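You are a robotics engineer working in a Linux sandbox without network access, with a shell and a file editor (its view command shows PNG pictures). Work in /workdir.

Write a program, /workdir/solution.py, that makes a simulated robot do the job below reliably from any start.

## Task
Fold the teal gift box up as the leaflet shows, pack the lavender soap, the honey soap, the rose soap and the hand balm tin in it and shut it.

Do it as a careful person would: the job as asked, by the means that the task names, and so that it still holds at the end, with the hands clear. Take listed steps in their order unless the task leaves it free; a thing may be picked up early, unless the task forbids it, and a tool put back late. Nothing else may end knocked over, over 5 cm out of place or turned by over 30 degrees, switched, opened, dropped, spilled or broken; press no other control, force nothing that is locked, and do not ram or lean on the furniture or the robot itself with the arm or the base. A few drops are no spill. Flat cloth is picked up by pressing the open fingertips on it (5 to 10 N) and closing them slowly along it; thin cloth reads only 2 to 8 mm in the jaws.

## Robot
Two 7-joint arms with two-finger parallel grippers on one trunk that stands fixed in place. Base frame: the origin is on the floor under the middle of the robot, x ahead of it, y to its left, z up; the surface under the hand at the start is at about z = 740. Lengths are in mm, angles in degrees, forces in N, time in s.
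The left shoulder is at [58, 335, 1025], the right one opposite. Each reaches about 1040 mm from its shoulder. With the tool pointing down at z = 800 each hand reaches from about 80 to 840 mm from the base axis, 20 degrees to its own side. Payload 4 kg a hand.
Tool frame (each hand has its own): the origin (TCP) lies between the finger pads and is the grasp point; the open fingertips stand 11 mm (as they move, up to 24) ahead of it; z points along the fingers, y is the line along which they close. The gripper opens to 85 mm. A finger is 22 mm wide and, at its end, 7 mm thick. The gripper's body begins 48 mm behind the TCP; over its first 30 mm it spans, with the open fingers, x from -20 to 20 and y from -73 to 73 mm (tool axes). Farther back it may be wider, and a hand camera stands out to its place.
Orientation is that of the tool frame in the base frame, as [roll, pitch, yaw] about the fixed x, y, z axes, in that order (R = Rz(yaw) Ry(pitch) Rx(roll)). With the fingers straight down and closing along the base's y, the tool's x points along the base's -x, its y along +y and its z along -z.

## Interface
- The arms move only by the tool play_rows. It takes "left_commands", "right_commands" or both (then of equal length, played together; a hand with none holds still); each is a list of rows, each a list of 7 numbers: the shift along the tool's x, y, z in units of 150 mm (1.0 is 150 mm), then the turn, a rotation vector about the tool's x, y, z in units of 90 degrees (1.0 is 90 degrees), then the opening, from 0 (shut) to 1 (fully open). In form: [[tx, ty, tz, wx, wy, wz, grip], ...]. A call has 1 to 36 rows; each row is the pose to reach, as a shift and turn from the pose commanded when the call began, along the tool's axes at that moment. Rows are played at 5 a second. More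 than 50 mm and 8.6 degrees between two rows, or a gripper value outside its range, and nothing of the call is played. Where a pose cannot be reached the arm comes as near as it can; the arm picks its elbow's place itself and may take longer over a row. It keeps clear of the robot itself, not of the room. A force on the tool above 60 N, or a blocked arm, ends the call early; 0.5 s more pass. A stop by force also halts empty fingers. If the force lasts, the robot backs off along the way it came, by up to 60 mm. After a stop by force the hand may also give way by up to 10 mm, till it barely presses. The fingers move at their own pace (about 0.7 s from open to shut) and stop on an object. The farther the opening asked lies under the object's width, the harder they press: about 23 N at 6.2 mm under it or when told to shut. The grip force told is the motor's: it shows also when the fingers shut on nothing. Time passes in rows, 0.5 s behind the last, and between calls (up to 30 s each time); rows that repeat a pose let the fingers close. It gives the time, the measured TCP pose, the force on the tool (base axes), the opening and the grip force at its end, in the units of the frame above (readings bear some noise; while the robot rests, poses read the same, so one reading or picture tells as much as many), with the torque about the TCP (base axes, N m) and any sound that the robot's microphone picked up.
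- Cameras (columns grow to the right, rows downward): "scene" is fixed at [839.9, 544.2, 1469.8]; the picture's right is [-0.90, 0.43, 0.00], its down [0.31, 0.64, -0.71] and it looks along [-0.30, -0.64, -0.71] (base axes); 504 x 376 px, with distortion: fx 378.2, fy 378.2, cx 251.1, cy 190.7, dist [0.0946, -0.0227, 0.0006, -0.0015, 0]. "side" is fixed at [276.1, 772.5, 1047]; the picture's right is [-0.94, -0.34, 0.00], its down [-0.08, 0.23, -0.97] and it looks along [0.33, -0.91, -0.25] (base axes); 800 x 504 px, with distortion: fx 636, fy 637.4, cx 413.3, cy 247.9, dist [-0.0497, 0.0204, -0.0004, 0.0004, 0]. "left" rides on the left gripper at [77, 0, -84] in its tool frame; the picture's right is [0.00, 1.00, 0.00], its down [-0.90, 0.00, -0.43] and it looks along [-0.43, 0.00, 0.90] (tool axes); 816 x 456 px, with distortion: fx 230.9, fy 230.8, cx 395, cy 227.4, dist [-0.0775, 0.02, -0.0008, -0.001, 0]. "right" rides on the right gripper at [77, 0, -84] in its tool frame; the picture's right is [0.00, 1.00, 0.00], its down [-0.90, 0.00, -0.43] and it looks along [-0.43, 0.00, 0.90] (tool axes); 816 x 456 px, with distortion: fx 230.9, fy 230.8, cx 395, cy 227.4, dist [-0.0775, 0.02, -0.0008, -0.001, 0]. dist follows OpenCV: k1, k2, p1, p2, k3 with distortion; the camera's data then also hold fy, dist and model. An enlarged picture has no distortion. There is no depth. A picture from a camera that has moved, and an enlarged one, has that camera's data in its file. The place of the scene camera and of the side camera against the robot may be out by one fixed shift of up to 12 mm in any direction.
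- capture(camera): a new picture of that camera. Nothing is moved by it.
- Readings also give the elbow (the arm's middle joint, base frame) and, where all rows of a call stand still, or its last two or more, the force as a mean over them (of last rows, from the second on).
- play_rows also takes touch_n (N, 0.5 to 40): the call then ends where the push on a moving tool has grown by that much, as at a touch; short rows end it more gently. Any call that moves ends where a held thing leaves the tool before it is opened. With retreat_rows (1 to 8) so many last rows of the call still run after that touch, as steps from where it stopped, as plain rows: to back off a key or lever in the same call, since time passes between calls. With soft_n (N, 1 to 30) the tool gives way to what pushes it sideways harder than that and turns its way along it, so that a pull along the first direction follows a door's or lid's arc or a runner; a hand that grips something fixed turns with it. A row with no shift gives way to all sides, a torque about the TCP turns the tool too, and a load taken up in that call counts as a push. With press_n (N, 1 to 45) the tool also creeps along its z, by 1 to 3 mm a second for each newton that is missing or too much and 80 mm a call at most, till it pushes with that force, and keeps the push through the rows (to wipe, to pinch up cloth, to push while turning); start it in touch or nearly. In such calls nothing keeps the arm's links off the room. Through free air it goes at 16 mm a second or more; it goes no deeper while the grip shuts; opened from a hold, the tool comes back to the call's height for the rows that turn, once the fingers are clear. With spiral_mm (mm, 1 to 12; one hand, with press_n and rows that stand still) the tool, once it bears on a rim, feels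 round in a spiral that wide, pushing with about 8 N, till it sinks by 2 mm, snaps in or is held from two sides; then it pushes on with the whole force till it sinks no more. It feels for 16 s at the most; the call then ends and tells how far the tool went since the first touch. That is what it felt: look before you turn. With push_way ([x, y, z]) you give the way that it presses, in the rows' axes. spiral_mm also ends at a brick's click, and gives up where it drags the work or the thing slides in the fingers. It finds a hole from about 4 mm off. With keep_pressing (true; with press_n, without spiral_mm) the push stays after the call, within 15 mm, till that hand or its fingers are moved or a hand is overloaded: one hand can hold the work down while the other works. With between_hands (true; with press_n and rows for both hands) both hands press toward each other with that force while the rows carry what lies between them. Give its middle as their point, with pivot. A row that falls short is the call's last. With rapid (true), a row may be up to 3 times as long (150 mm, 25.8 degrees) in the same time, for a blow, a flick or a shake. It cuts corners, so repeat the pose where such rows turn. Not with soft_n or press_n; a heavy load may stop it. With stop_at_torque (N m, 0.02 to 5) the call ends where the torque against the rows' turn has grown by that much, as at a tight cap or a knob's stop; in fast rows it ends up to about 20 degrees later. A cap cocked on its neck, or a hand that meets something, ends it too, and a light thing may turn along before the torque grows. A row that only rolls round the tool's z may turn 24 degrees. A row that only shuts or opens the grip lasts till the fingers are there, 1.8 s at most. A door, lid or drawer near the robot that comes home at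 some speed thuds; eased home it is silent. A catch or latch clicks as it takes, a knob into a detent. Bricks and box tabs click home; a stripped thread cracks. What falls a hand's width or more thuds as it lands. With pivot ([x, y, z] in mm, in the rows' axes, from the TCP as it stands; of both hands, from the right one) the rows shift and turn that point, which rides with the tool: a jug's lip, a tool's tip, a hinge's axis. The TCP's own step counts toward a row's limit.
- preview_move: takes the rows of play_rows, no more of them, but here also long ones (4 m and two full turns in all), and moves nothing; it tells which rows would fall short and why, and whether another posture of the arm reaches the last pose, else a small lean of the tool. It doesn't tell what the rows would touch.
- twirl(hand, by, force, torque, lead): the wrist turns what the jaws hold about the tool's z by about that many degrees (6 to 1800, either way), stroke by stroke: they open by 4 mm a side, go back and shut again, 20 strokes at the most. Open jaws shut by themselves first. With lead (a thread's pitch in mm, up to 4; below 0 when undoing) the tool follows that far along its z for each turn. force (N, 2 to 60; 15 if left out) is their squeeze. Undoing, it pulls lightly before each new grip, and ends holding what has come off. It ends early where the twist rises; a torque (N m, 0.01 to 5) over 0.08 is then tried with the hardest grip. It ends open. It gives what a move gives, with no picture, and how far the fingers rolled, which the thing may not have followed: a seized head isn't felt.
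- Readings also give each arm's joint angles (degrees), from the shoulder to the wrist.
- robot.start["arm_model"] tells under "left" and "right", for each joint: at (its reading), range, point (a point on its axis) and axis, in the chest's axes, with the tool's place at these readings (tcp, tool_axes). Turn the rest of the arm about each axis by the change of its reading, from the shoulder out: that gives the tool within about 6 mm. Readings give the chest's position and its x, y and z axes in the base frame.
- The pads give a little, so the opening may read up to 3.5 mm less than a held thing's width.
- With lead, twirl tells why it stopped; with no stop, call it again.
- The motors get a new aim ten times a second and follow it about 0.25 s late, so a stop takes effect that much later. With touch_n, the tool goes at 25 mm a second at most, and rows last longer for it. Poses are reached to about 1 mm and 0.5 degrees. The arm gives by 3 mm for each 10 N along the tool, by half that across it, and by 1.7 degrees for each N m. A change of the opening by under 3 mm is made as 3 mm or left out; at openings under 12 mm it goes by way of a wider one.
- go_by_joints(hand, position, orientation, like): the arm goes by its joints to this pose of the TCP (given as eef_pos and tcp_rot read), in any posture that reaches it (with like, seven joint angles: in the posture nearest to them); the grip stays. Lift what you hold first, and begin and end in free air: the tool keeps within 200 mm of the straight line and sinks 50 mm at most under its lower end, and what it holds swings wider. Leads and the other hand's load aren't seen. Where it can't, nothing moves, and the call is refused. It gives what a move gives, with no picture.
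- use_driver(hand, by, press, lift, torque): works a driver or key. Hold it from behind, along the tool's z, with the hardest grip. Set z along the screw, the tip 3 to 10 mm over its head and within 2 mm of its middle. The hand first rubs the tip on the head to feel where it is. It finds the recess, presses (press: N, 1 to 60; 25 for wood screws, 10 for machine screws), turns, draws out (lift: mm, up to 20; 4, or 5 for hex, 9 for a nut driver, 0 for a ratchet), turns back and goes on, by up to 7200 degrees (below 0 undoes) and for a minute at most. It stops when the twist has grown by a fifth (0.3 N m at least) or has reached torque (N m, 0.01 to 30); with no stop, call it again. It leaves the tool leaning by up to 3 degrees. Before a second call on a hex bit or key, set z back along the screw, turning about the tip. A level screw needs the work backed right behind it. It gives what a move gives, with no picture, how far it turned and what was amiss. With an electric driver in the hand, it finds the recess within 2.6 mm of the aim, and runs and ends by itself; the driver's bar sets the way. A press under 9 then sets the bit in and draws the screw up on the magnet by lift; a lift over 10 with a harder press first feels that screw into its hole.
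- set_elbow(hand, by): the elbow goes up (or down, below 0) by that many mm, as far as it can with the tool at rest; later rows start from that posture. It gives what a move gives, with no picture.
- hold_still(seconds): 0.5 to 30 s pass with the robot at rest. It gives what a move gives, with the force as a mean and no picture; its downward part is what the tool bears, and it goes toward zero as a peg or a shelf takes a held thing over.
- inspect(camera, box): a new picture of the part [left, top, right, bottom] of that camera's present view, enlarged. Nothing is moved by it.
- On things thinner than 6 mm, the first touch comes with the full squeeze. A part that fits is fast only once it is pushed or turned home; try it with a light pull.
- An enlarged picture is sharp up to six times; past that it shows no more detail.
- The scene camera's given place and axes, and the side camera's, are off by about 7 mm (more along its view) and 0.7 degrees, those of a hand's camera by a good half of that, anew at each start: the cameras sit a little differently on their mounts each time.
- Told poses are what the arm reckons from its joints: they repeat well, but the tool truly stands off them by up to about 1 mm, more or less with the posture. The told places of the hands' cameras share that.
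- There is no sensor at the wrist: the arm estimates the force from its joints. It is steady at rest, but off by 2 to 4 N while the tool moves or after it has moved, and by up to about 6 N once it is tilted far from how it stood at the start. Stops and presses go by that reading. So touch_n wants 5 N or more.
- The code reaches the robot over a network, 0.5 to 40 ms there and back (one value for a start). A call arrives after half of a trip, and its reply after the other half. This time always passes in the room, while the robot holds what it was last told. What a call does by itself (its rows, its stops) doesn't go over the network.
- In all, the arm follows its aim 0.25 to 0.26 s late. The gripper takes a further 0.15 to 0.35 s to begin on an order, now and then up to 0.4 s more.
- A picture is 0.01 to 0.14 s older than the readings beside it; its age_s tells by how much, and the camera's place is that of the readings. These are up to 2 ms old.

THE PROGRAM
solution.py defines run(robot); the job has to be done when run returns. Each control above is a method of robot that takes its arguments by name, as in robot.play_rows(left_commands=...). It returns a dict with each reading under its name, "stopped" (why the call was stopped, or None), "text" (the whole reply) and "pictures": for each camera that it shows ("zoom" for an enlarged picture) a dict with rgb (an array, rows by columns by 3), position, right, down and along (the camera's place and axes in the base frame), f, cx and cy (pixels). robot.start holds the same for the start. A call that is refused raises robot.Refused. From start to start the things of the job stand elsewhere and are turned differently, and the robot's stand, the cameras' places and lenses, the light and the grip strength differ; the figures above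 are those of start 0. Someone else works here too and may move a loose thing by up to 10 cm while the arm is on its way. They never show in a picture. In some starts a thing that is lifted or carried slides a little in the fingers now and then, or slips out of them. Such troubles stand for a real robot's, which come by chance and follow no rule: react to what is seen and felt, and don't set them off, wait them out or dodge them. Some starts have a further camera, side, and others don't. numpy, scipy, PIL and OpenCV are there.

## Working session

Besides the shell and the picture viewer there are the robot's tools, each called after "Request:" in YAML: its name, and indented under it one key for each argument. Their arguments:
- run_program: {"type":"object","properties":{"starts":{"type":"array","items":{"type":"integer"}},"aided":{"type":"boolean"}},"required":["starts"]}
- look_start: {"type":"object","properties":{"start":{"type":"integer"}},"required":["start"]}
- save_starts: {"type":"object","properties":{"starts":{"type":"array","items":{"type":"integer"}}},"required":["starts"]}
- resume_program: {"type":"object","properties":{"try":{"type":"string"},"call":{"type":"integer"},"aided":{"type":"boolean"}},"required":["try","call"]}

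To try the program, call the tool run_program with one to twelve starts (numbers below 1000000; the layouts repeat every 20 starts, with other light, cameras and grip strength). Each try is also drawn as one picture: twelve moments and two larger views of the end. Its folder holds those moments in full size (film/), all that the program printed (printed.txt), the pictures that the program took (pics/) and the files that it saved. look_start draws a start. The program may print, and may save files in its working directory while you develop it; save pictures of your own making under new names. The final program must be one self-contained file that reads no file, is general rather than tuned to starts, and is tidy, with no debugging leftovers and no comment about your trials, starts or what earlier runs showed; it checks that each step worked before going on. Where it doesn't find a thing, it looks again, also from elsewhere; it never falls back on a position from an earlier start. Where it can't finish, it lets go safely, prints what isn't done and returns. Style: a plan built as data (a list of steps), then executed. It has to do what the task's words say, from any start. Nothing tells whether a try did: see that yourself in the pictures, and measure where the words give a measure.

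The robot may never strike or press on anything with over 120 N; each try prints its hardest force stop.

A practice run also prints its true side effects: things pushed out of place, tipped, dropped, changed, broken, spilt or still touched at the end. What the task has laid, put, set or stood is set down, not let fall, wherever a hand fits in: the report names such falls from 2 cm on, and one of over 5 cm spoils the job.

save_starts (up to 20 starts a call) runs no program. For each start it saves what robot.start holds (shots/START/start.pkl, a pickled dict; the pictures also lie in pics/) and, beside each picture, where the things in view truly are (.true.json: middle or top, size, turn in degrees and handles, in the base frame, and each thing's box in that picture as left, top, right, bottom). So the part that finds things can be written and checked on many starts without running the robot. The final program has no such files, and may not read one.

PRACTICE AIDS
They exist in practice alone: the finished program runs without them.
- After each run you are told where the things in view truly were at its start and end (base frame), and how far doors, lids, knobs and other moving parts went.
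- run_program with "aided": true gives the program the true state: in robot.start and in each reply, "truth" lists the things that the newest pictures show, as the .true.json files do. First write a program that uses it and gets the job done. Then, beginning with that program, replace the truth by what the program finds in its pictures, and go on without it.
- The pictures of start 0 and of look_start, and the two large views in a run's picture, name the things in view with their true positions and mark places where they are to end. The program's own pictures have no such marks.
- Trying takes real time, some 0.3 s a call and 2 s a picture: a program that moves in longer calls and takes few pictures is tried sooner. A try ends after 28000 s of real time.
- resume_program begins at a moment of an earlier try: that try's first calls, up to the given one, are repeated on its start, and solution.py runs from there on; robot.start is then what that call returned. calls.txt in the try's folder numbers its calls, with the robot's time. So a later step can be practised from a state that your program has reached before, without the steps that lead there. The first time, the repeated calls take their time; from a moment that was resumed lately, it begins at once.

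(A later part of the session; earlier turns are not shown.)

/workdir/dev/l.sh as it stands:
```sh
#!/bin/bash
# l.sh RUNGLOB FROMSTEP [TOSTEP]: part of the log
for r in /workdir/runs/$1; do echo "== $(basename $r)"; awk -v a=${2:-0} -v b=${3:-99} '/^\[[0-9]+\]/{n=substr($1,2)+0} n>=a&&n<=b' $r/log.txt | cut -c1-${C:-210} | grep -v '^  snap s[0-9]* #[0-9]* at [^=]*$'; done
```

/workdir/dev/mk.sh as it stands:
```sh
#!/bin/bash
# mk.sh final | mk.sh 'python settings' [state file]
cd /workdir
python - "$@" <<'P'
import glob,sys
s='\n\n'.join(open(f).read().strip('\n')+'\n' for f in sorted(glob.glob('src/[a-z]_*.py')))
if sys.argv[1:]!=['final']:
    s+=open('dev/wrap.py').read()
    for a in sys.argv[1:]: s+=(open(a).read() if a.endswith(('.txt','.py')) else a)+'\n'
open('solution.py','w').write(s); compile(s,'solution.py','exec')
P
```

```bash
cd /workdir; cat src/a_base.py src/b_box.py src/e_arms.py src/i_plan.py
```

```text
"""Folds the teal gift box, packs the three soaps and the tin in it and shuts it.

Box frame: the origin is on the table under the middle of the box's floor, X runs across the box
away from the robot, Y toward the lid, Z up. The "back" hand is the one on the lid's side.
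Lengths are in mm, angles in degrees, forces in N.
"""
import re
from collections import namedtuple

import cv2
import numpy as np
from scipy.spatial.transform import Rotation

HANDS = ("left", "right")
SIDE = {"left": 1, "right": -1}
UP = np.array([0.0, 0.0, 1.0])
DOWN = np.diag([-1.0, 1.0, -1.0])
TABLE = 740.0


class Trouble(Exception):
    """Something did not go as it should."""


# ---------------------------------------------------------------- geometry

def vec(*values):
    return np.array(values, float)


def unit(v):
    return np.asarray(v, float) / np.linalg.norm(v)


def sin(degrees):
    return np.sin(np.radians(degrees))


def cos(degrees):
    return np.cos(np.radians(degrees))


def turn(axis, degrees):
    x, y, z = unit(axis)
    cross = np.array([[0, -z, y], [z, 0, -x], [-y, x, 0]])
    return np.eye(3) + sin(degrees) * cross + (1 - cos(degrees)) * cross @ cross


def heading(v):
    return np.degrees(np.arctan2(v[1], v[0]))


def level(degrees):
    """The horizontal unit vector with this heading."""
    return vec(cos(degrees), sin(degrees), 0)


def wrap(degrees, period=360.0):
    return (degrees + period / 2) % period - period / 2


def span(first, last, step):
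    """Values from first to last, both included, at most `step` apart."""
    return np.linspace(first, last, int(np.ceil(abs(last - first) / step)) + 1)


# ---------------------------------------------------------------- the box

CARD = 2.8
Panel = namedtuple("Panel", "parent hinge outward outline")


def cut_blank():
    """The panels as they lie flat, each after the one that it hangs on."""
    def whole(half):
        return half + [(-x, y) for x, y in reversed(half)]

    panels = {
        "floor": (None, (0, 0), (0, 1), whole([(101.5, -66.5), (101.5, 66.5)])),
        "front wall": ("floor", (0, -66.5), (0, -1), whole([(102, -66.5), (102, -114.5)])),
        "wall top": ("front wall", (0, -114.5), (0, -1), whole([(98, -114.5), (98, -121.5)])),
        "inner wall": ("wall top", (0, -121.5), (0, -1), whole(
            [(98, -121.5), (96.5, -167), (73, -167), (72, -170), (40, -170), (39, -167)])),
        "back wall": ("floor", (0, 66.5), (0, 1), whole([(102, 66.5), (102, 114.5)])),
        "lid": ("back wall", (0, 114.5), (0, 1), whole([(97, 114.5), (97, 237.5)])),
        "flap": ("lid", (0, 237.5), (0, 1), whole([(92, 237.5), (81, 278)])),
    }
    paired = {
        "side": ("floor", (101.5, 0), (1, 0), [(101.5, -63), (149.5, -63), (149.5, 63), (101.5, 63)]),
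        "front ear": ("side", (126, -63), (0, -1),
                      [(105, -63), (147.5, -63), (147.5, -102.5), (137.5, -123), (105, -123)]),
        "back ear": ("side", (126, 63), (0, 1), [(105, 63), (147.5, 63), (147.5, 99), (137.5, 119.3), (105, 119.3)]),
        "wing": ("lid", (97, 176), (1, 0),
                 [(97, 120), (107, 124), (117, 132.3), (127, 146), (137, 166.5), (137, 216), (97, 232)]),
    }
    for name, (parent, hinge, outward, outline) in paired.items():
        for word, sign in (("near ", -1), ("far ", 1)):
            flip = vec(sign, 1)
            panels[word + name] = (word + parent if parent in paired else parent,
                                   hinge * flip, outward * flip, outline * flip)
    return {name: Panel(parent, vec(*hinge, CARD / 2), vec(*outward, 0), np.array(outline, float))
            for name, (parent, hinge, outward, outline) in panels.items()}


PANELS = cut_blank()


def folds_of(angles):
    """For each panel, the turn and shift from its flat place to its folded one, in the box frame."""
    folds = {None: (np.eye(3), np.zeros(3))}
    for name, panel in PANELS.items():
        R, t = folds[panel.parent]
        own = turn((panel.outward[1], -panel.outward[0], 0), angles.get(name, 0.0))
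        folds[name] = R @ own, t + R @ (panel.hinge - own @ panel.hinge)
    return folds


def outer_face(name, angles, out, along=0.0):
    """A point on a panel's outer face, `out` from its hinge, and that face's normal, in the box frame."""
    panel, (R, t) = PANELS[name], folds_of(angles)[name]
    flat = panel.hinge + out * panel.outward + along * abs(panel.outward[[1, 0, 2]]) - UP * CARD / 2
    return R @ flat + t, -R[:, 2]


class Box:
    """Where the box is and how far each of its panels is folded."""

    def __init__(self, centre, yaw, mirror=1, angles=None):
        self.centre, self.yaw, self.mirror = np.array(centre, float), float(yaw), mirror
        self.angles = dict.fromkeys(PANELS, 0.0) if angles is None else angles
        self.axes = turn(UP, yaw) * [mirror, 1, 1]

    def moved(self, by=0.0, turned=0.0):
        return Box(self.centre + by, self.yaw + turned, self.mirror, self.angles)

    def folded(self, angles):
        return Box(self.centre, self.yaw, self.mirror, {**self.angles, **angles})

    def at(self, point):
        return self.centre + np.asarray(point, float) @ self.axes.T

    def way(self, *direction):
        return self.axes @ vec(*direction)

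    def local(self, point):
        return (point - self.centre) @ self.axes

    def folds(self):
        return folds_of(self.angles)

    def outline(self):
        """The corners of all panels in the base frame."""
        folds = self.folds()
        return self.at(np.vstack([np.insert(panel.outline, 2, CARD / 2, axis=1) @ folds[name][0].T + folds[name][1]
                                  for name, panel in PANELS.items()]))


# ---------------------------------------------------------------- moving the hands

def tool_axes(fingers, camera):
    """The axes of a tool whose fingers point one way, with its camera toward the other."""
    z = unit(fingers)
    x = unit(camera - z * (z @ camera))
    return np.column_stack([x, np.cross(z, x), z])


def finger_reach(opening):
    """How far the fingertips stand ahead of the TCP at this opening."""
    return float(np.interp(opening, [0, 10, 20, 30, 40, 50, 60, 70, 80, 85],
                           [24.2, 24.6, 24.5, 23.8, 22.6, 21.1, 19.0, 16.3, 12.9, 10.9]))


class Pose:
    """A place of the TCP, the tool's axes and an opening."""

    def __init__(self, p, R, opening):
        self.p, self.R, self.opening = np.array(p, float), R, float(opening)

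    @classmethod
    def at_tip(cls, tip, R, opening):
        return cls(tip - R[:, 2] * finger_reach(opening), R, opening)

    @property
    def tip(self):
        return self.p + self.R[:, 2] * finger_reach(self.opening)

    def shifted(self, by):
        return Pose(self.p + by, self.R, self.opening)

    def raised(self, height):
        """The same pose with the fingertips at least this high over the table."""
        return self.shifted(UP * max(0.0, TABLE + height - self.tip[2]))

    def opened(self, opening):
        return Pose(self.p, self.R, opening)

    def within_reach(self, hand):
        """The same pose, leant outward as far as the arm needs it to get there."""
        pose, shoulder = self, vec(58, 335 * SIDE[hand], 1025)
        for lean in range(1, 25):
            if np.linalg.norm(pose.p - 310 * pose.R[:, 2] - shoulder) < 724:
                break
            pose = Pose(self.p, turn(np.cross(self.p - shoulder, UP), lean) @ self.R, self.opening)
        return pose


def lean_and_yaw(hand, R):
    """Splits the tool's axes into a lean from the vertical and a yaw within the wrist's range."""
    axis = np.cross(-UP, R[:, 2])
    size = np.linalg.norm(axis)
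    lean = axis / max(size, 1e-9) * np.arctan2(size, -R[2, 2])
    upright = Rotation.from_rotvec(-lean).as_matrix() @ R
    middle = 120.0 * SIDE[hand]
    return lean, middle + wrap(heading(-upright[:, 0]) - middle)


def between(hand, a, b, mm, degrees=8.0):
    """Rows from pose a (left out) to pose b."""
    (lean_a, yaw_a), (lean_b, yaw_b) = lean_and_yaw(hand, a.R), lean_and_yaw(hand, b.R)
    swing = np.hypot(yaw_b - yaw_a, 1.3 * np.degrees(np.linalg.norm(lean_b - lean_a)))
    count = int(max(1, np.ceil(np.linalg.norm(b.p - a.p) / mm - 1e-6), np.ceil(swing / degrees)))
    rows = []
    for t in np.arange(1, count + 1) / count:
        lean = Rotation.from_rotvec(lean_a + t * (lean_b - lean_a)).as_matrix()
        rows.append(Pose(a.p + t * (b.p - a.p), lean @ turn(UP, yaw_a + t * (yaw_b - yaw_a)) @ DOWN, b.opening))
    return rows


class Arms:
    """Moves the hands to poses that are given in the base frame."""

    def __init__(self, robot):
        self.robot, self.reading = robot, robot.start
        self.aim = {hand: self.measured(hand) for hand in HANDS}
        self.clicks, self.carrying = 0, None

    def measured(self, hand):
        R = Rotation.from_euler("xyz", self.reading[hand + "_tcp_rot"], degrees=True).as_matrix()
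        return Pose(self.reading[hand + "_eef_pos"], R, np.clip(self.width(hand), 0, 85))

    def width(self, hand):
        return self.reading[hand + "_grip_width"]

    def sync(self, hand):
        self.aim[hand] = self.measured(hand).opened(self.aim[hand].opening)

    def play(self, paths, **options):
        """Plays rows for one hand or both; True if they all ran to their end."""
        count = max(map(len, paths.values()))
        paths = {hand: rows + rows[-1:] * (count - len(rows)) for hand, rows in paths.items()}
        commands = {hand + "_commands": [self._row(hand, pose) for pose in rows[:36]] for hand, rows in paths.items()}
        self.reading = self.robot.play_rows(**commands, **options)
        self.clicks += "click" in self.reading["text"]
        ended = self.reading["stopped"] or any("out of reach" in key for key in self.reading)
        for hand, rows in paths.items():
            self.aim[hand] = rows[:36][-1]
            if ended or "press_n" in options:
                self.sync(hand)
        sprang_off = re.search(r"row (\d+).*left the tool", self.reading["stopped"] or "")
        if sprang_off and not self.carrying:
            row = int(sprang_off.group(1))
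            return self.play({hand: self.path(hand, [rows[row - 1]]) + rows[row:] for hand, rows in paths.items()}, **options)
        return not ended and (count <= 36 or self.play({hand: rows[36:] for hand, rows in paths.items()}, **options))

    def _row(self, hand, pose):
        start = self.aim[hand]
        shift = start.R.T @ (pose.p - start.p) / 150.0
        spin = Rotation.from_matrix(start.R.T @ pose.R).as_rotvec() / (np.pi / 2)
        return [float(value) for value in (*shift, *spin, np.clip(pose.opening / 85.0, 0, 1))]

    def path(self, hand, poses, mm=45.0):
        return [row for a, b in zip([self.aim[hand], *poses], poses) for row in between(hand, a, b, mm)]

    def together(self, poses, mm=45.0):
        """Moves each of the named hands through its poses; they have to arrive."""
        if not self.play({hand: self.path(hand, own, mm) for hand, own in poses.items()}):
            raise Trouble("a move was cut short: %s" % (self.reading["stopped"] or "out of reach"))

    def move(self, hand, *poses, mm=45.0):
        self.together({hand: poses}, mm)

    def go(self, hand, *poses, mm=45.0):
        """A move through free air; what is missing at its end is made up."""
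        self.move(hand, *poses, mm=mm)
        now, goal = self.measured(hand), poses[-1]
        if np.linalg.norm(now.p - goal.p) > 1.0 or abs(now.R - goal.R).max() > 0.012:
            self.sync(hand)
            self.move(hand, goal)

    def go_by_joints(self, hand, pose):
        """Goes to the pose with the elbow out and the wrist at the start of its range."""
        angles = Rotation.from_matrix(pose.R).as_euler("xyz", degrees=True)
        self.reading = self.robot.go_by_joints(hand=hand, position=pose.p.tolist(), orientation=angles.tolist(),
                                               like=[-30, 25, -60, 95, 22, 70, 145])
        self.sync(hand)

    def grip(self, hand, opening):
        self.play({hand: [self.aim[hand].opened(opening)]})
        return self.width(hand)

    def touch(self, hand, by, newtons=6.0, mm=1.5):
        """Goes on by this shift until the tool meets something; True if it did."""
        self.play({hand: self.path(hand, [self.aim[hand].shifted(by)], mm)}, touch_n=newtons)
        return bool(self.reading["stopped"])

    def press(self, hand, way, newtons, rows, **options):
        way = (self.aim[hand].R.T @ unit(way)).tolist()
        if not self.play({hand: rows}, press_n=newtons, push_way=way, **options):
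            raise Trouble("a press was cut short")

    def wait(self, seconds):
        self.reading = self.robot.hold_still(seconds=seconds)
# ---------------------------------------------------------------- the plan

Step = namedtuple("Step", "what hold action arguments", defaults=[()])
SIDE_UP, EAR_IN, WING_UP, FLAP_UP = (72, 83, 97), (62, 80, 100), (78, 89, 102), (40, 52, 72)
TRIES = 4

PLAN = [
    Step("find the things", None, Folder.survey),
    Step("make room for the box", None, Folder.make_room),
    Step("lay the blank square", None, Folder.square_up),
    Step("lift the near side", ON_FLOOR_FROM_BACK, Folder.lift, ("front", "near side", -25, TO_FRONT, 30)),
    Step("lift the far side", ON_FLOOR_FROM_BACK, Folder.lift, ("front", "far side", -25, TO_FRONT, 30)),
    Step("fold the far side up", ON_FLOOR_FROM_BACK, Folder.fold_up, ("front", "far side", -25, 153, 3, SIDE_UP)),
    Step("fold the near side up", ON_FLOOR_FROM_BACK, Folder.fold_up, ("front", "near side", -25, 153, 3, SIDE_UP)),
    Step("turn the near front ear in", ON_FLOOR_FROM_BACK, Folder.turn_in, ("front", "near front ear", 145, EAR_IN)),
    Step("turn the far front ear in", ON_FLOOR_FROM_BACK, Folder.turn_in, ("front", "far front ear", 145, EAR_IN)),
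    Step("lift the inner wall", ON_FLOOR_FROM_BACK, Folder.lift, ("front", "inner wall", 0, AWAY, 60)),
    Step("fold the front wall up", ON_FLOOR_FROM_BACK, Folder.raise_front),
    Step("lock the inner wall", ON_FLOOR_FROM_BACK, Folder.tuck_front),
    Step("turn the far back ear in", ON_FRONT_WALL, Folder.turn_in, ("back", "far back ear", 150, EAR_IN)),
    Step("turn the near back ear in", ON_FRONT_WALL, Folder.turn_in, ("back", "near back ear", 150, EAR_IN)),
    Step("lift the near wing", ON_LID, Folder.lift, ("back", "near wing", 19, TO_BACK, 45)),
    Step("lift the far wing", ON_LID, Folder.lift, ("back", "far wing", 19, TO_BACK, 45)),
    Step("fold the far wing up", ON_LID, Folder.fold_up, ("back", "far wing", 19, 155, 5, WING_UP)),
    Step("fold the near wing up", ON_LID, Folder.fold_up, ("back", "near wing", 19, 155, 5, WING_UP)),
    Step("lift the flap", ON_LID, Folder.lift, ("back", "flap", 55, AWAY, 45)),
    Step("fold the flap up", ON_LID, Folder.fold_up, ("back", "flap", 45, 100, 1, FLAP_UP)),
    Step("fold the back wall up", ON_FLOOR_FROM_FRONT, Folder.raise_back),
    Step("pack the lavender soap", None, Folder.pack, ("lavender soap", -1)),
    Step("pack the honey soap", None, Folder.pack, ("honey soap", 1)),
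    Step("pack the rose soap", None, Folder.pack, ("rose soap", -1)),
    Step("pack the hand balm tin", None, Folder.pack, ("hand balm tin", 1)),
    Step("shut the lid", ON_FRONT_WALL, Folder.shut),
    Step("take the hands away", None, Folder.clear_hands),
]


def attempt(folder, what, *actions):
    """Runs the actions; tells whether they all worked."""
    try:
        for action in actions:
            action()
    except (Trouble, folder.robot.Refused) as trouble:
        print("Could not %s: %s." % (what, trouble))
        return False
    return True


def carry_out(folder, step):
    for _ in range(TRIES):
        if attempt(folder, step.what, lambda: folder.hold(step.hold), lambda: step.action(folder, *step.arguments)):
            return True
        attempt(folder, "back off", folder.back_off)
    return False


def run(robot):
    folder = Folder(robot)
    for number, step in enumerate(PLAN):
        if not carry_out(folder, step):
            attempt(folder, "take the hands away", folder.clear_hands)
            print("Not done: %s." % "; ".join(rest.what for rest in PLAN[number:-1]))
            return
    print("Done: the box is folded, packed and shut.")
```

```bash
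cd /workdir; cat src/f_bench.py src/g_items.py; cat dev/wrap.py
```

```text
# ---------------------------------------------------------------- knowing where things are

TO_ROBOT, AWAY, TO_FRONT, TO_BACK = (-1, 0), (1, 0), (0, -1), (0, 1)
STATIONS = {"front": (0, -180, 130), "back": (0, 300, 130)}
SURE, FAINT = 0.55, 0.3


class Bench:
    """What the robot knows of the table, and its means to look at it and to move about over it."""

    def __init__(self, robot):
        self.robot, self.arms = robot, Arms(robot)
        self.mounts = {camera: np.zeros(6) for camera in (*HANDS, "scene")}
        self.box = self.goal = None
        self.leaflet = np.inf
        self.items = {}
        self.unsure = ()

    def hand(self, role):
        return "left" if (role == "back") == (self.goal.mirror > 0) else "right"

    def role(self, hand):
        return "back" if hand == self.hand("back") else "front"

    def pose(self, tip, camera, opening=0, lean=(0, 0)):
        """The pose with the fingertips at a point of the box frame and the wrist leaning toward its X and Y."""
        fingers = self.box.way(*-np.tan(np.radians(lean)), -1)
        return Pose.at_tip(self.box.at(tip), tool_axes(fingers, self.box.way(*camera, 0)), opening)

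    def against(self, face, camera, lean=(0, 0), gap=0.0, opening=0, finger=None):
        """The pose in which the shut fingers, or one of the open ones, touch a face given as (point, normal)."""
        point, normal = face
        axes = self.box.axes.T @ self.pose((0, 0, 0), camera, opening, lean).R
        if finger is None:
            middle, profile = 0.0, [(-13.5, -7), (-7, 0), (7, 0), (13.5, -7)]
        else:
            side = np.sign(axes[:2, 1] @ finger)
            middle, profile = side * (opening / 2 + 3.5), [(-3.5, 0), (3.5, 0), (10 * side, -7)]
        corners = np.array([(x, y, z) for x in (-11, 11) for y, z in profile]) @ axes.T
        return self.pose(point + normal * (gap - (corners @ normal).min()) - middle * axes[:, 1], camera, opening, lean)

    def travel(self, hand, pose, height=100):
        """Goes over the box to a pose; where the way is long, by the hand's own end of the box."""
        height = max(height, self.box.outline()[:, 2].max() - TABLE + 25)
        start, end = self.arms.aim[hand].raised(height), pose.raised(height)
        rows = between(hand, start, end, 45)
        halfway = rows[len(rows) // 2]
        own_end = STATIONS[self.role(hand)][1]
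        missing = np.sign(own_end) * max(0.0, np.sign(own_end) * (own_end - self.box.local(halfway.tip)[1]))
        detour = [halfway.shifted(self.box.way(0, missing, 0))] if len(rows) > 4 else []
        self.arms.go(hand, start, *detour, end, pose)

    def step_aside(self, hand, farther=0):
        x, y, z = STATIONS[self.role(hand)]
        self.travel(hand, self.pose((x, y + np.sign(y) * farther, z), TO_ROBOT), z)

    def views(self, *cameras):
        return [View(camera, self.robot.capture(camera=camera)["pictures"][camera], self.mounts[camera])
                for camera in cameras]

    def overlook(self, x=400.0):
        """Pictures of the whole table."""
        R = tool_axes(vec(sin(15), 0, -cos(15)), vec(-1, 0, 0))
        poses = {hand: Pose((x, 280 * SIDE[hand], 1060), R, 85) for hand in HANDS}
        twisted = [hand for hand in HANDS if self.arms.reading[hand + "_joint angles"][2] > 20]
        self.arms.together({hand: [self.arms.aim[hand].raised(200)] + [poses[hand]] * (hand not in twisted)
                            for hand in HANDS})
        for hand in twisted:
            self.arms.go_by_joints(hand, poses[hand])
        return self.views(*HANDS, "scene")

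    def survey(self):
        """Finds the blank, the leaflet and the items, and how the cameras truly sit on their mounts."""
        wide = self.overlook()
        box = search_box(wide, Box((550, 0, TABLE), 0), 400, np.arange(0, 360, 4))
        if agreement(wide, box) < 0.25 * sum(view.draw(box).sum() for view in wide):
            raise Trouble("the blank is not to be seen")
        x, y, _ = box.at((0, 50, 0))
        near = []
        for yaw in (180, 0):
            self.arms.together({hand: [Pose((max(x - 25, 420), np.clip(y, -80, 80) + 170 * SIDE[hand], TABLE + 150),
                                            turn(UP, yaw) @ DOWN, 85)] for hand in HANDS})
            near += self.views(*HANDS)
        again = search_box(near[-2:], box, 150, np.arange(-40, 41, 4))
        if np.linalg.norm(again.centre - box.centre) > 22 or abs(again.yaw - box.yaw) > 5:
            raise Trouble("the blank was moved")
        self.box, self.mounts = fit_mounts(wide + near, box)
        self.leaflet = leaflet_foot(wide[:2], self.box)
        self.find_items(wide + near, ITEMS)

    def other_places(self, name):
        return [sighting.place for other, sighting in self.items.items() if other != name]

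    def find_items(self, views, names):
        self.items = {name: sighting for name, sighting in self.items.items() if name not in names}
        for name in names:
            sighting = spot_item(views, ITEMS[name], vec(540, 0, TABLE), (320, 600), 4, np.arange(0, 180, 15),
                                 self.other_places(name))
            if sighting.score < SURE:
                raise Trouble("the %s is not to be seen" % name)
            self.items[name] = sighting

    def look(self):
        """Measures where the box is and how its panels stand; those that it is unsure of may stand anyhow."""
        views = self.views(*HANDS)
        box = fit_box(views, self.box, self.unsure)
        if box is None:
            views += self.views("scene")
            box = fit_box(views[:2], search_box(views, self.box, 130, np.arange(-45, 46, 3)), self.unsure)
        if box is None:
            raise Trouble("the box does not look as it should")
        self.box, self.unsure = box, ()

    def check(self, wanted):
        """Looks at the panels, given as {name: (least, usual, most)}, and tells of those that stand wrongly."""
        self.box = self.box.folded({name: usual for name, (_, usual, _) in wanted.items()})
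        self.unsure = tuple(wanted)
        self.look()
        for name, (least, _, most) in wanted.items():
            if not least <= self.box.angles[name] <= most:
                raise Trouble("the %s stands at %.0f degrees" % (name, self.box.angles[name]))
# ---------------------------------------------------------------- handling the items

WORK_AREA = [(-175, -205, 0), (175, -205, 0), (175, 380, 0), (-175, 380, 0)]
DRAG_POINTS = [[(0, -145, 0), (0, 257, 0)], [(-126, 0, 0), (126, 0, 0)],
               [(126, -90, 0), (-116, 190, 0)], [(-126, -90, 0), (116, 190, 0)]]
GRIP_HEIGHT, CARRY_HEIGHT, OVER_WALLS = 8.5, 40, 72


class Packer(Bench):
    """Makes room for the box, lays it square and packs it."""

    def __init__(self, robot):
        super().__init__(robot)
        self.trail = []

    def slide_path(self):
        """Places of the blank on its way to the goal, kept off the leaflet."""
        middle, start = vec(0, 40, 0), Box(self.box.centre, self.box.yaw, self.goal.mirror)
        limit = max(self.leaflet - 30, start.outline()[:, 0].max())
        places = []
        for t in np.linspace(0, 1, 25):
            box = start.moved(turned=t * wrap(self.goal.yaw - start.yaw))
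            box = box.moved((1 - t) * start.at(middle) + t * self.goal.at(middle) - box.at(middle))
            places.append(box.moved(vec(min(0.0, limit - box.outline()[:, 0].max()), 0, 0)))
        return places

    def make_room(self):
        """Chooses where the box is to be folded and moves the items that would be in the way."""
        mirror = 1 if abs(wrap(self.box.yaw)) < 90 else -1
        self.goal = Box((min(self.leaflet - 232, 510), -30 * mirror, TABLE), 90 - 90 * mirror, mirror)
        self.box = Box(self.box.centre, self.box.yaw, mirror)
        corners = np.vstack([box.outline() for box in self.slide_path()] + [self.goal.at(WORK_AREA)])
        area = cv2.convexHull(corners[:, :2].astype(np.float32))

        def clearance(place):
            return -cv2.pointPolygonTest(area, (float(place[0]), float(place[1])), True)

        for name in ITEMS:
            x, y, _ = place = self.items[name].place
            if clearance(place) < 42:
                spots = table_grid(vec(self.goal.centre[0] + 55, 385 * np.sign(y), TABLE), (95, 115), 10).reshape(-1, 3)
                free = [spot for spot in spots if clearance(spot) > 52
                        and all(np.linalg.norm(spot - other) > 100 for other in self.other_places(name))]
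                if not free:
                    raise Trouble("there is no room for the %s" % name)
                self.park(name, min(free, key=lambda spot: np.linalg.norm(spot - place)))

    def park(self, name, spot):
        hand = self.fetch(name)
        self.carry(hand, Pose.at_tip(spot + UP * CARRY_HEIGHT, DOWN, self.arms.aim[hand].opening))
        self.set_down(hand, TABLE)
        self.items[name] = Sighting(spot, 90.0, 1.0)

    def square_up(self):
        """Slides the flat blank to its goal under the fingertips of both hands."""
        for _ in range(6):
            path = [box for box in self.slide_path() if abs(wrap(box.yaw - self.box.yaw)) < 46]
            if np.linalg.norm(self.box.centre - self.goal.centre) < 14 and abs(wrap(self.box.yaw - self.goal.yaw)) < 3:
                return
            halfway = path[len(path) // 2]
            pair = max(DRAG_POINTS, key=lambda pair: abs(unit(np.diff(halfway.at(pair), axis=0)[0])[1]))
            points = dict(zip(HANDS, sorted(pair, key=lambda point: -halfway.at(point)[1])))

            def finger(hand, box, height):
                taut = UP * height + (path.index(box) / len(path)) * 3 * unit(points[hand] - np.mean(pair, axis=0))
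                return Pose.at_tip(box.at(points[hand] + taut), DOWN, 0)

            self.arms.together({hand: [self.arms.aim[hand].raised(110), finger(hand, path[0], 110)] for hand in HANDS})
            self.box = path[0]
            self.look()
            if np.linalg.norm(self.box.centre - path[0].centre) > 8:
                continue
            self.arms.together({hand: [finger(hand, path[0], 8)] for hand in HANDS}, mm=20)
            rows = {hand: [finger(hand, box, 8) for box in path[:1] * 8 + path] for hand in HANDS}
            if not self.arms.play(rows, press_n=9):
                raise Trouble("the blank does not slide")
            self.arms.together({hand: [self.arms.aim[hand].raised(110)] for hand in HANDS}, mm=25)
            self.box = path[-1]
            self.look()
        raise Trouble("the blank does not lie square")

    def grip_axes(self, hand, name):
        """The tool's axes for taking an item: by its ends, with the fingers clear of its neighbours."""
        place, yaw, _ = self.items[name]
        round_one = ITEMS[name].length == ITEMS[name].width

        def cost(R):
            fingers = [place + side * 50 * R[:, 1] for side in (-1, 1)]
            room = min(np.linalg.norm(finger - other) for finger in fingers for other in self.other_places(name))
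            camera = place + 77 * R[:, 0]
            twist = SIDE[hand] * lean_and_yaw(hand, R)[1]
            return (abs(twist - 80) + 1000 * (not -20 < twist < 275) + 10 * max(0, 65 - room)
                    + 3 * max(0, camera[0] - self.leaflet + 60) * (abs(camera[1]) < abs(place[1]) + 20)
                    + 2 * max(0, place[0] - 77 * R[0, 0] - 760))

        yaws = np.arange(0, 360, 15) if round_one else (yaw - 90, yaw + 90)
        return min((turn(UP, yaw) @ DOWN for yaw in yaws), key=cost)

    def locate(self, name):
        """Brings a hand over the item, with its camera above it, and measures where it lies."""
        item = ITEMS[name]
        for _ in range(5):
            place = self.items[name].place
            hand = "left" if place[1] > 0 else "right"
            R = self.grip_axes(hand, name)
            hover = Pose(place - 50 * R[:, 0] + UP * 110, R, 85).within_reach(hand)
            height = 100 if max(self.box.angles.values()) < 20 else 200
            far = np.linalg.norm((hover.p - self.arms.aim[hand].p)[:2]) > 120
            self.arms.go(hand, *[pose.raised(height).within_reach(hand) for pose in (self.arms.aim[hand], hover)] * int(far), hover)
            views, taken = self.views(hand), self.other_places(name)
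            rough = spot_item(views, item, place, (130, 130), 2.5, np.arange(0, 180, 10), taken)
            fine = spot_item(views, item, rough.place, (6, 6), 1, rough.yaw + np.arange(-8, 9, 2), taken)
            near = np.linalg.norm(fine.place - place) < 25
            if fine.score > (FAINT if near else SURE):
                self.items[name] = fine
                if near:
                    return hand
            else:
                self.find_items(self.overlook(), [name])
        raise Trouble("the %s is not to be found" % name)

    def fetch(self, name):
        """Picks an item up; returns the hand that holds it."""
        hand, item = self.locate(name), ITEMS[name]
        R = min((self.grip_axes(hand, name) @ turn(UP, half) for half in (0, 180)),
                key=lambda R: abs(R - self.arms.aim[hand].R).sum())
        grasp = Pose.at_tip(self.items[name].place + UP * GRIP_HEIGHT, R, item.length).opened(item.length + 15)
        self.arms.go(hand, grasp.shifted(UP * 40).within_reach(hand), grasp.shifted(UP * 14).within_reach(hand), mm=25)
        if self.arms.touch(hand, -UP * 14, 10, 3):
            raise Trouble("the fingers met something at the %s" % name)
        self.arms.carrying, self.trail = (hand, name), []
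        self.arms.grip(hand, item.length - 12)
        self.arms.move(hand, self.arms.aim[hand].shifted(UP * (CARRY_HEIGHT - GRIP_HEIGHT)), mm=12)
        self.check_grip()
        return hand

    def has_item(self):
        hand, name = self.arms.carrying
        return abs(self.arms.width(hand) - ITEMS[name].length + 1.5) < 5

    def check_grip(self):
        if not self.has_item():
            raise Trouble("the %s is not in the fingers" % self.arms.carrying[1])

    def carry(self, hand, *poses):
        for pose in poses:
            self.trail.append(self.arms.aim[hand])
            self.arms.go(hand, pose.within_reach(hand), mm=30)
            self.check_grip()

    def put_back(self):
        """Takes what is still in the fingers back the way it came and sets it down."""
        hand = self.arms.carrying[0]
        if self.has_item():
            if self.trail:
                self.arms.move(hand, self.arms.aim[hand].raised(self.trail[-1].tip[2] - TABLE), *self.trail[::-1], mm=25)
            self.trail = []
            self.set_down(hand, TABLE)
        self.arms.carrying = None

    def set_down(self, hand, surface):
        """Lowers what the hand carries until it rests, and lets it go."""
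        self.check_grip()
        name = self.arms.carrying[1]
        height = self.arms.measured(hand).tip[2] - surface - GRIP_HEIGHT
        self.arms.move(hand, self.arms.aim[hand].shifted(-UP * max(0.0, height - 26)), mm=12)
        self.arms.touch(hand, -UP * (min(height, 26) + 4))
        if self.arms.measured(hand).tip[2] > surface + GRIP_HEIGHT + 12:
            raise Trouble("something is in the way of the %s" % name)
        self.arms.grip(hand, ITEMS[name].length + 7)
        self.arms.carrying = None
        self.arms.move(hand, self.arms.aim[hand].raised(OVER_WALLS), mm=15)

    def pack(self, name, column):
        """Puts an item into the box, in the row on the side that it comes from."""
        hand = "left" if self.items[name].place[1] > 0 else "right"
        self.step_aside(HANDS[hand == "left"], 120)
        hand = self.fetch(name)
        opening = self.arms.aim[hand].opening
        if self.role(hand) == "back":
            slot, camera = (44 * column, 28), TO_FRONT
            lane = [self.pose((160, y, CARRY_HEIGHT), AWAY, opening) for y in (340, 40)]
        else:
            slot, camera = (44 * column, -24), TO_BACK
            lane = [self.pose((slot[0], -150, CARRY_HEIGHT), camera, opening)]
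        self.carry(hand, *lane)
        self.look()
        above = self.pose((*slot, OVER_WALLS), camera, ITEMS[name].length).opened(opening)
        self.carry(hand, self.arms.aim[hand].raised(OVER_WALLS + 4), above)
        self.set_down(hand, TABLE + CARD)
        place = self.box.at((*slot, CARD))
        self.items[name] = spot_item(self.views(hand), ITEMS[name], place, (12, 12), 1.5,
                                     self.box.yaw + np.arange(-15, 16, 5), [])
        if self.items[name].score < FAINT:
            raise Trouble("the %s is not to be seen in the box" % name)


# ======== debug wrapper
import pickle as _pk, traceback as _tb, time as _time
_print=print
def print(*a,**k):
    with open('log.txt','a') as f: _print(*a,file=f)
    if str(a[0]).lstrip().startswith(('TROUBLE','Not done','Done','Could','^')): _print(*a)
TRUTH={}; _N=[0]; VERB=[False]; SNAP=[False]
def _truth(r):
    for t in r.get('truth',[]) or []: TRUTH[t['name'].replace('teal gift box ','')]=t
def _short(n): return ''.join(w[0] for w in n.split())+'g'*n.endswith('wing') if ' ' in n else n[:3]
class _Spy:
    def __init__(s,r): s._r=r; s.start=r.start; s.Refused=r.Refused; s.n=0; s.last=r.start; s.stop=0
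    def __getattr__(s,k):
        def f(**kw):
            r=getattr(s._r,k)(**kw); s.n+=1; _truth(r)
            if k in('capture','inspect'): s.pic=r; return r
            s.last=r
            odd=[l[:170] for l in r['text'].split('\n') if not l.startswith(('chest','left_','right_','t:')) and 'joints allow' not in l and 'changed by as much as was asked' not in l and l.strip()]
            hs=[h for h in HANDS if h+'_commands' in kw or kw.get('hand')==h]
            big=[h for h in hs if np.linalg.norm(r[h+'_wrist_force'])>25 and 'press_n' not in kw]
            if VERB[0] or (odd and not (len(odd)==1 and 'touch' in odd[0])) or big:
                o=f"   #{s.n} t={r['t']:.0f}"
                for h in hs:
                    p=vec(*r[h+'_eef_pos']); R=Rotation.from_euler('xyz',r[h+'_tcp_rot'],degrees=True).as_matrix()
                    p=p+R[:,2]*finger_reach(r[h+'_grip_width']); b=JOB[0].box if JOB else None
                    o+=f" {h[0].upper()}{np.round(b.local(p) if b else p,1).tolist()} F{np.round(r[h+'_wrist_force']).astype(int).tolist()} w{r[h+'_grip_width']:.0f}".replace(', ',' ')
                print(o,'|'.join(odd))
            if SNAP[0] and k=='play_rows': snap(JOB[0],'c',*FILM_AT)
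            return r
        return f
JOB=[]
def _tname(n,mirror):
    if n=='flap': return 'lid flap'
    n=n.replace('near ','left ' if mirror>0 else 'right ').replace('far ','right ' if mirror>0 else 'left ')
    return n.replace('wing','lid wing')
def _report(J,tag):
    b=J.box; t=TRUTH.get('teal gift box'); o=f'  {tag} #{J.robot.n} at {np.round(b.centre[:2]).tolist()} {b.yaw:.1f}'
    if t: o+=f" err {np.round(b.centre[:2]-t['centre'][:2],1).tolist()} {wrap(b.yaw-t['yaw']):.1f}"+(f" TILT {t['tilt']}" if t['tilt'] else '')
    for n,a in b.angles.items():
        tr=TRUTH.get(_tname(n,b.mirror),{}).get('now')
        key=(round(a/3),None if tr is None else round(tr/3))
        if _LAST.get(n,(0,0))!=key and (abs(a)>1 or abs(tr or 0)>1): o+=f" {_short(n)}={a:.0f}"+('' if tr is None else f'/{tr:.0f}')
        _LAST[n]=key
    print(o.replace(', ',' '))
_LAST={}
def snap(J,tag,at=(0,0,30),mm=420,cam='side'):
    if not RESUME and 'side' not in J.robot.start['pictures']: cam='scene'
    pic=J.robot.start['pictures'].get(cam) or _CAM.get(cam)
    if pic is None:
        try: pic=_CAM[cam]=J.robot.capture(camera=cam)['pictures'][cam]
        except J.robot.Refused: return snap(J,tag,at,mm,'scene')
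    P=J.box.at(at); u,v=View(cam,pic).project(P); H,W=pic['rgb'].shape[:2]
    w=min(W,mm*pic['f']/np.linalg.norm(P-pic['position'])); h=w*H/W
    u=np.clip(u,w/2,W-w/2); v=np.clip(v,h/2,H-h/2)
    r=J.robot.inspect(camera=cam,box=[int(u-w/2),int(v-h/2),int(u+w/2),int(v+h/2)])
    cv2.imwrite('z%03d_%s.png'%(J.robot.n,tag),r['pictures']['zoom']['rgb'][...,::-1])
    if 'truth' in r and tag=='c': print('      true',' '.join('%s=%.0f'%(_short(n),t) for n in PANELS for t in [TRUTH.get(_tname(n,J.box.mirror),{}).get('now')] if t is not None and abs(t-_PREV.get(n,0))>1.5 and _PREV.update({n:t}) is None))
    elif 'truth' in r: _report(J,'snap '+tag)
_CAM={}; _PREV={}
_look=Bench.look; _views=Bench.views
def _dviews(J,*c):
    J._v=_views(J,*c); return J._v
def _dlook(J,*a,**k):
    prior=J.box; loose=J.unsure
    try: return _look(J,*a,**k)
    finally:
        _report(J,'look')
        _pk.dump((prior.centre,prior.yaw,prior.mirror,prior.angles,loose,J.mounts,J.robot.n,dict(TRUTH),J.box.centre,J.box.yaw,J.box.angles),open('look%03d.pkl'%J.robot.n,'wb'))
Bench.look=_dlook; Bench.views=_dviews
_spot=spot_item
def spot_item(views,item,middle,reach,*a):
    r=_spot(views,item,middle,reach,*a); n=[k for k,v in ITEMS.items() if v is item][0]; t=TRUTH.get(n)
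    if reach[0]!=130 or r.score<.5: print(f"  spot {n[:4]} {np.round(r.place[:2]).tolist()} {r.yaw:.0f} s={r.score:.2f}"+(f" err {np.round(r.place[:2]-t['centre'][:2]).tolist()} {wrap(r.yaw-t['yaw'],180):.0f} z{t['centre'][2]:.0f} tilt{t['tilt']}" if t else ''))
    return r
def _state(J):
    d={k:v for k,v in vars(J).items() if k not in('robot','arms','_v')}
    def plain(v):
        if isinstance(v,Box): return 'Box(%r,%r,%r,%r)'%(v.centre.tolist(),v.yaw,v.mirror,{k:float(x) for k,x in v.angles.items()})
        if isinstance(v,Pose): return 'Pose(%r,np.array(%r),%r)'%(v.p.tolist(),v.R.tolist(),v.opening)
        if isinstance(v,Sighting): return 'Sighting(vec(*%r),%r,%r)'%(v.place.tolist(),float(v.yaw),float(v.score))
        if isinstance(v,np.ndarray): return 'np.array(%r)'%v.tolist()
        if isinstance(v,list): return '['+','.join(map(plain,v))+']'
        if isinstance(v,dict): return '{'+','.join('%r:%s'%(k,plain(x)) for k,x in v.items())+'}'
        if isinstance(v,(np.floating,float)): return 'float(%r)'%str(v)
        return repr(v)
    return '(%s,%s)'%(plain(d),plain(J.arms.aim))
_init=Folder.__init__
def _dinit(J,robot):
    _init(J,robot); JOB.append(J)
    if RESUME:
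        vars(J).update(RESUME[2][0]); J.arms.aim=RESUME[2][1]; robot.n=RESUME[1]
Folder.__init__=_dinit
_carry=carry_out
def carry_out(J,st):
    i=_PLAN.index(st); _STEP[0]=i
    print(f"[{i}] {st.what} #{J.robot.n} t={J.robot.last['t']:.0f} wall={_time.time()-_T0:.0f}")
    open('state%02d_%d.txt'%(i,J.robot.n),'w').write('RESUME=(%d,%d,%s)\n'%(i,J.robot.n,_state(J)))
    VERB[0]=i in VERBOSE_STEPS or i in FILM_STEPS; SNAP[0]=i in FILM_STEPS
    r=_carry(J,st)
    if i in SNAP_STEPS: snap(J,'s%02d'%i)
    return r
_attempt=attempt
def attempt(J,what,*a):
    try: ok=_attempt(J,what,*a)
    except Exception:
        print('TROUBLE crash '+_tb.format_exc()[-700:]); raise
    if not ok:
        print('   ^ step %d call #%d'%(_STEP[0],J.robot.n))
        if J.box and not QUIET: snap(J,'fail')
    return ok
_T0=_time.time(); RESUME=None; VERBOSE_STEPS=(); FILM_STEPS=(); FILM_AT=((0,-60,40),260); SNAP_STEPS=(); LAST_STEP=99; _STEP=[0]; QUIET=False
_run=run
def run(robot):
    global PLAN,_PLAN
    _PLAN=PLAN; PLAN=PLAN[RESUME[0] if RESUME else 0:LAST_STEP+1]
    robot=_Spy(robot); _truth(robot.start)
    return _run(robot)
```

```bash
cd /workdir; dev/l.sh '050*' 14 14 | head -90; ls runs/050_start0 | head -50
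```

```text
== 050_start0
[14] lift the near wing #175 t=350 wall=388
  look #181 at [528.0 -36.0] 2.2 err [-0.1 -1.5] 0.2 nbe=79/83 fbe=83/84
  look #187 at [528.0 -36.0] 2.3 err [0.4 -0.5] 0.3
  look #196 at [529.0 -36.0] 2.3 err [-0.4 -0.6] 0.3 fbe=82/84 nwg=2/0
Could not lift the near wing: the near wing slipped off the finger.
   ^ step 14 call #196
  snap fail #197 at [529.0 -36.0] 2.3 err [-0.4 -0.6] 0.3
  look #205 at [528.0 -36.0] 2.2 err [0.0 -1.3] 0.2 fbe=83/84
  look #210 at [529.0 -36.0] 2.2 err [-0.4 -0.6] 0.2 fs=93/92 nwg=2/0
  look #219 at [529.0 -36.0] 2.2 err [-0.1 -0.5] 0.2 ns=88/90
Could not lift the near wing: the near wing slipped off the finger.
   ^ step 14 call #219
  snap fail #220 at [529.0 -36.0] 2.2 err [-0.1 -0.5] 0.2
  look #229 at [528.0 -36.0] 2.1 err [-0.6 -1.0] 0.1 ns=91/90 fs=91/92
  look #235 at [529.0 -35.0] 2.2 err [-0.0 -0.3] 0.2 fs=92/92
  look #245 at [529.0 -35.0] 2.1 err [0.4 -1.0] 0.1 ns=86/90 nwg=2/0
Could not lift the near wing: the near wing slipped off the finger.
   ^ step 14 call #245
  snap fail #246 at [529.0 -35.0] 2.1 err [0.4 -1.0] 0.1
  look #256 at [529.0 -36.0] 2.0 err [-0.3 -0.7] 0.0 ns=91/90 fs=91/92 nbe=76/83
  look #261 at [529.0 -35.0] 2.0 err [0.4 -0.5] 0.0 fs=92/92
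  look #271 at [530.0 -35.0] 2.0 err [0.5 -1.5] 0.0 ns=87/90 fs=92/92
Could not lift the near wing: the near wing slipped off the finger.
   ^ step 14 call #271
  snap fail #272 at [530.0 -35.0] 2.0 err [0.5 -1.5] 0.0
Not done: lift the near wing; lift the far wing; fold the far wing up; fold the near wing up; lift the flap; fold the flap up; fold the back wall up; pack the lavender soap; pack the honey soap; pack the rose s
== 050_start1
[14] lift the near wing #158 t=321 wall=380
  look #166 at [523.0 -32.0] 0.7 err [-0.4 -1.2] -0.3 nbe=79/84
  look #172 at [523.0 -32.0] 0.7 err [-0.3 -0.8] -0.3 fs=89/89
  look #182 at [525.0 -30.0] 0.4 err [0.1 -0.1] 0.4 ns=85/90 nwg=5/4
Could not lift the near wing: the near wing slipped off the finger.
   ^ step 14 call #182
  snap fail #183 at [525.0 -30.0] 0.4 err [0.1 -0.1] 0.4
  look #192 at [524.0 -32.0] 0.1 err [-0.7 -1.1] 0.1 ns=90/90 fs=88/89
  look #197 at [525.0 -32.0] 0.2 err [-0.2 -0.7] 0.2 fs=89/89 nbe=76/84
  look #207 at [526.0 -30.0] -0.4 err [-0.6 -0.3] -0.4 ns=85/90 nwg=18/17
== 050_start19
[14] lift the near wing #174 t=345 wall=404
  look #182 at [519.0 30.0] 182.2 err [0.3 0.8] 0.2 fw=88/89 nbe=79/82
  look #188 at [519.0 30.0] 182.2 err [0.3 0.6] 0.2 fw=89/89
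  look #198 at [521.0 28.0] 182.8 err [-0.1 -0.3] -0.2 ns=84/89
Could not lift the near wing: the near wing slipped off the finger.
   ^ step 14 call #198
  snap fail #199 at [521.0 28.0] 182.8 err [-0.1 -0.3] -0.2
  look #208 at [520.0 29.0] 182.9 err [0.3 0.0] -0.1 ns=89/89 nbe=76/82
  look #214 at [520.0 29.0] 182.9 err [-0.7 -0.3] -0.1
  look #224 at [522.0 27.0] 183.4 err [-0.1 -0.2] 0.4
Could not lift the near wing: the near wing slipped off the finger.
   ^ step 14 call #224
  snap fail #225 at [522.0 27.0] 183.4 err [-0.1 -0.2] 0.4
  look #234 at [521.0 28.0] 183.5 err [-0.6 0.2] -0.5 fw=88/89
  look #239 at [522.0 28.0] 183.5 err [-0.3 0.1] -0.5 fw=89/89
  look #249 at [523.0 26.0] 184.0 err [-0.7 -0.6] 0.0 ns=85/89 nwg=2/2
Could not lift the near wing: the near wing slipped off the finger.
   ^ step 14 call #249
  snap fail #250 at [523.0 26.0] 184.0 err [-0.7 -0.6] 0.0
  look #258 at [523.0 28.0] 184.2 err [0.0 -0.2] 0.2 fw=88/89 ns=90/89 nbe=73/82
  look #264 at [523.0 28.0] 184.1 err [-0.1 -0.4] 0.1 fw=89/89
  look #274 at [525.0 26.0] 184.6 err [-0.1 0.4] -0.4 ns=84/89
Could not lift the near wing: the near wing slipped off the finger.
   ^ step 14 call #274
  snap fail #275 at [525.0 26.0] 184.6 err [-0.1 0.4] -0.4
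Not done: lift the near wing; lift the far wing; fold the far wing up; fold the near wing up; lift the flap; fold the flap up; fold the back wall up; pack the lavender soap; pack the honey soap; pack the rose s
== 050_start2
[14] lift the near wing #213 t=408 wall=498
  look #221 at [518.0 -30.0] 359.2 err [-1.9 -0.6] 0.2 nbe=79/83
  look #226 at [518.0 -30.0] 359.1 err [-2.0 -0.5] 0.1
  look #236 at [521.0 -28.0] 358.8 err [-0.7 -0.7] -0.2 ns=85/90
Could not lift the near wing: the near wing slipped off the finger.
   ^ step 14 call #236
  snap fail #237 at [521.0 -28.0] 358.8 err [-0.7 -0.7] -0.2
  look #247 at [520.0 -28.0] 358.6 err [-1.7 -0.2] -0.4 ns=91/90 fs=89/89
  look #253 at [520.0 -28.0] 358.6 err [-1.9 -1.4] -0.4 fs=88/89 nbe=76/83
  look #263 at [523.0 -27.0] 358.1 err [-0.9 -0.8] 0.1
Could not lift the near wing: the near wing slipped off the finger.
   ^ step 14 call #263
  snap fail #264 at [523.0 -27.0] 358.1 err [-0.9 -0.8] 0.1
  look #273 at [522.0 -29.0] 357.9 err [-1.4 -0.9] -0.1 fs=89/89
  look #278 at [521.0 -29.0] 357.8 err [-1.8 -1.1] -0.2 fs=88/89
  look #287 at [523.0 -28.0] 357.5 err [-0.6 -0.7] -0.5 ns=85/90
Could not lift the near wing: the near wing slipped off the finger.
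   ^ step 14 call #287
  snap fail #288 at [523.0 -28.0] 357.5 err [-0.6 -0.7] -0.5
  look #297 at [523.0 -28.0] 357.4 err [-1.0 -1.0] -0.6 ns=91/90 fs=89/89 nbe=73/82 fbe=79/82
  look #302 at [523.0 -28.0] 357.3 err [-1.3 -1.3] -0.7 fs=88/89
  look #311 at [525.0 -27.0] 356.9 err [-0.5 -1.1] -0.1 ns=85/90
Could not lift the near wing: the near wing slipped off the finger.
   ^ step 14 call #311
calls.txt
film
film.png
log.txt
look049.pkl
look054.pkl
look061.pkl
look067.pkl
look077.pkl
look086.pkl
look094.pkl
look102.pkl
look108.pkl
look114.pkl
look123.pkl
look131.pkl
look147.pkl
look156.pkl
look162.pkl
look169.pkl
look175.pkl
look181.pkl
look187.pkl
look196.pkl
look205.pkl
look210.pkl
look219.pkl
look229.pkl
look235.pkl
look245.pkl
look256.pkl
look261.pkl
look271.pkl
pics
printed.txt
solution.py
state00_0.txt
state01_10.txt
state02_46.txt
state03_55.txt
state04_77.txt
state05_86.txt
state06_94.txt
state07_102.txt
state08_108.txt
state09_114.txt
state10_123.txt
state11_131.txt
state12_148.txt
state13_169.txt
```

```bash
cd /workdir; ls runs/050_start0/state14* runs/050_start19/state14* runs/050_start2/state14*; sed -n 186,198p runs/050_start0/calls.txt | cut -c1-200; dev/mk.sh 'VERBOSE_STEPS=(14,);FILM_STEPS=(14,);FILM_AT=((-125,195,10),200);LAST_STEP=14;TRIES=1' runs/050_start0/state14_175.txt
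```

```text
runs/050_start0/state14_175.txt
runs/050_start19/state14_174.txt
runs/050_start2/state14_213.txt
186 366.6 s capture
187 366.6 s capture
188 374.6 s play_rows
189 375.5 s play_rows
190 378.8 s play_rows
191 381.4 s play_rows
192 385.1 s play_rows
193 386.6 s hold_still
194 388.5 s play_rows
195 388.5 s capture
196 388.6 s capture
197 388.8 s inspect
198 389.9 s play_rows
```

Request:
resume_program:
  try: "050_start0"
  call: 175
  aided: true

```text
start 0: the program ran to its end; ended at 396 s after 51 calls; force stops 0; side effects: none; picture: runs/051_start0/film.png
truly, at the start (base frame, mm): teal gift box middle [562.0, -71.0, 741.0], turned 8.0 degrees; lavender soap middle [534.0, 323.0, 750.0], turned 78.0 degrees; teal gift box inside top [561.0, -69.0, 743.0], turned 8.0 degrees; honey soap middle [711.0, 193.0, 750.0], turned 38.0 degrees; rose soap middle [530.0, -406.0, 750.0], turned -140.0 degrees; hand balm tin middle [633.0, -309.0, 749.0], turned 16.0 degrees; teal gift box lid flap middle [525.0, 184.0, 741.0], turned to 0.0 degrees (shut 90.0, open 0.0); teal gift box lid middle [537.0, 104.0, 741.0], turned to -0.0 degrees (shut 90.0, open 0.0); teal gift box left lid wing middle [423.0, 90.0, 741.0], turned to 0.0 degrees (shut 90.0, open 0.0); teal gift box right lid wing middle [650.0, 123.0, 741.0], turned to 0.0 degrees (shut 90.0, open 0.0); teal gift box back wall middle [549.0, 19.0, 741.0], turned to -0.0 degrees (shut 90.0, open 0.0); teal gift box left back ear middle [425.0, 1.0, 741.0], turned to 0.0 degrees (shut 90.0, open 0.0); teal gift box left front ear middle [450.0, -180.0, 741.0], turned to -0.0 degrees (shut 90.0, open 0.0); teal gift box right back ear middle [673.0, 36.0, 741.0], turned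 to 0.0 degrees (shut 90.0, open 0.0); teal gift box inner wall middle [582.0, -214.0, 741.0], turned to -0.0 degrees (shut 90.0, open 0.0); teal gift box wall top middle [578.0, -188.0, 741.0], turned to -0.0 degrees (shut 90.0, open 0.0)
truly, at the end (base frame, mm): teal gift box middle [529.0, -35.0, 742.0], turned 2.0 degrees; lavender soap middle [530.0, 410.0, 750.0], turned -90.0 degrees; teal gift box inside top [529.0, -33.0, 743.0], turned 2.0 degrees; honey soap middle [661.0, 410.0, 750.0], turned -90.0 degrees; rose soap middle [530.0, -406.0, 750.0], turned -140.0 degrees; hand balm tin middle [633.0, -309.0, 749.0], turned 16.0 degrees; teal gift box left back ear middle [451.0, 29.0, 765.0], turned to 82.7 degrees (shut 90.0, open 0.0); teal gift box right back ear middle [600.0, 34.0, 765.0], turned to 83.6 degrees (shut 90.0, open 0.0); teal gift box left lid wing middle [407.0, 139.0, 742.0], turned to 0.2 degrees (shut 90.0, open 0.0); teal gift box back wall middle [525.0, 56.0, 742.0], turned to -0.0 degrees (shut 90.0, open 0.0); teal gift box lid middle [522.0, 141.0, 742.0], turned to 0.0 degrees (shut 90.0, open 0.0); teal gift box left side middle [427.0, -39.0, 766.0], turned to 90.2 degrees (shut 90.0, open 0.0); teal gift box wall top middle [531.0, -99.0, 790.0], turned to 88.7 degrees (shut 90.0, open 0.0); teal gift box lid flap middle [518.0, 222.0, 742.0], turned to 0.0 degrees (shut 90.0, open 0.0); teal gift box right side middle [629.0, -31.0, 766.0], turned to 91.6 degrees (shut 90.0, open 0.0); teal gift box right lid wing middle [636.0, 148.0, 742.0], turned to 0.1 degrees (shut 90.0, open 0.0)
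truly, parts that move: teal gift box lid flap turns from 90 (shut) to 0 (open) degrees: 0 at the start, 0 to 0 on the way, 0 at the end; teal gift box lid turns from 90 (shut) to 0 (open) degrees: -0 at the start, -0.4 to 0.1 on the way, 0 at the end; teal gift box left lid wing turns from 90 (shut) to 0 (open) degrees: 0 at the start, 0 to 0.2 on the way, 0.2 at the end; teal gift box right lid wing turns from 90 (shut) to 0 (open) degrees: 0 at the start, 0 to 0.1 on the way, 0.1 at the end; teal gift box back wall turns from 90 (shut) to 0 (open) degrees: -0 at the start, -0.1 to 1.2 on the way, -0 at the end; teal gift box left back ear turns from 90 (shut) to 0 (open) degrees: 0 at the start, -39.6 to 146.1 on the way, 82.7 at the end; teal gift box left front ear turns from 90 (shut) to 0 (open) degrees: -0 at the start, -39.7 to 139.4 on the way, 89.6 at the end; teal gift box right back ear turns from 90 (shut) to 0 (open) degrees: 0 at the start, -31.6 to 147 on the way, 83.6 at the end
Could not lift the near wing: the near wing slipped off the finger.
   ^ step 14 call #215
Not done: .
```

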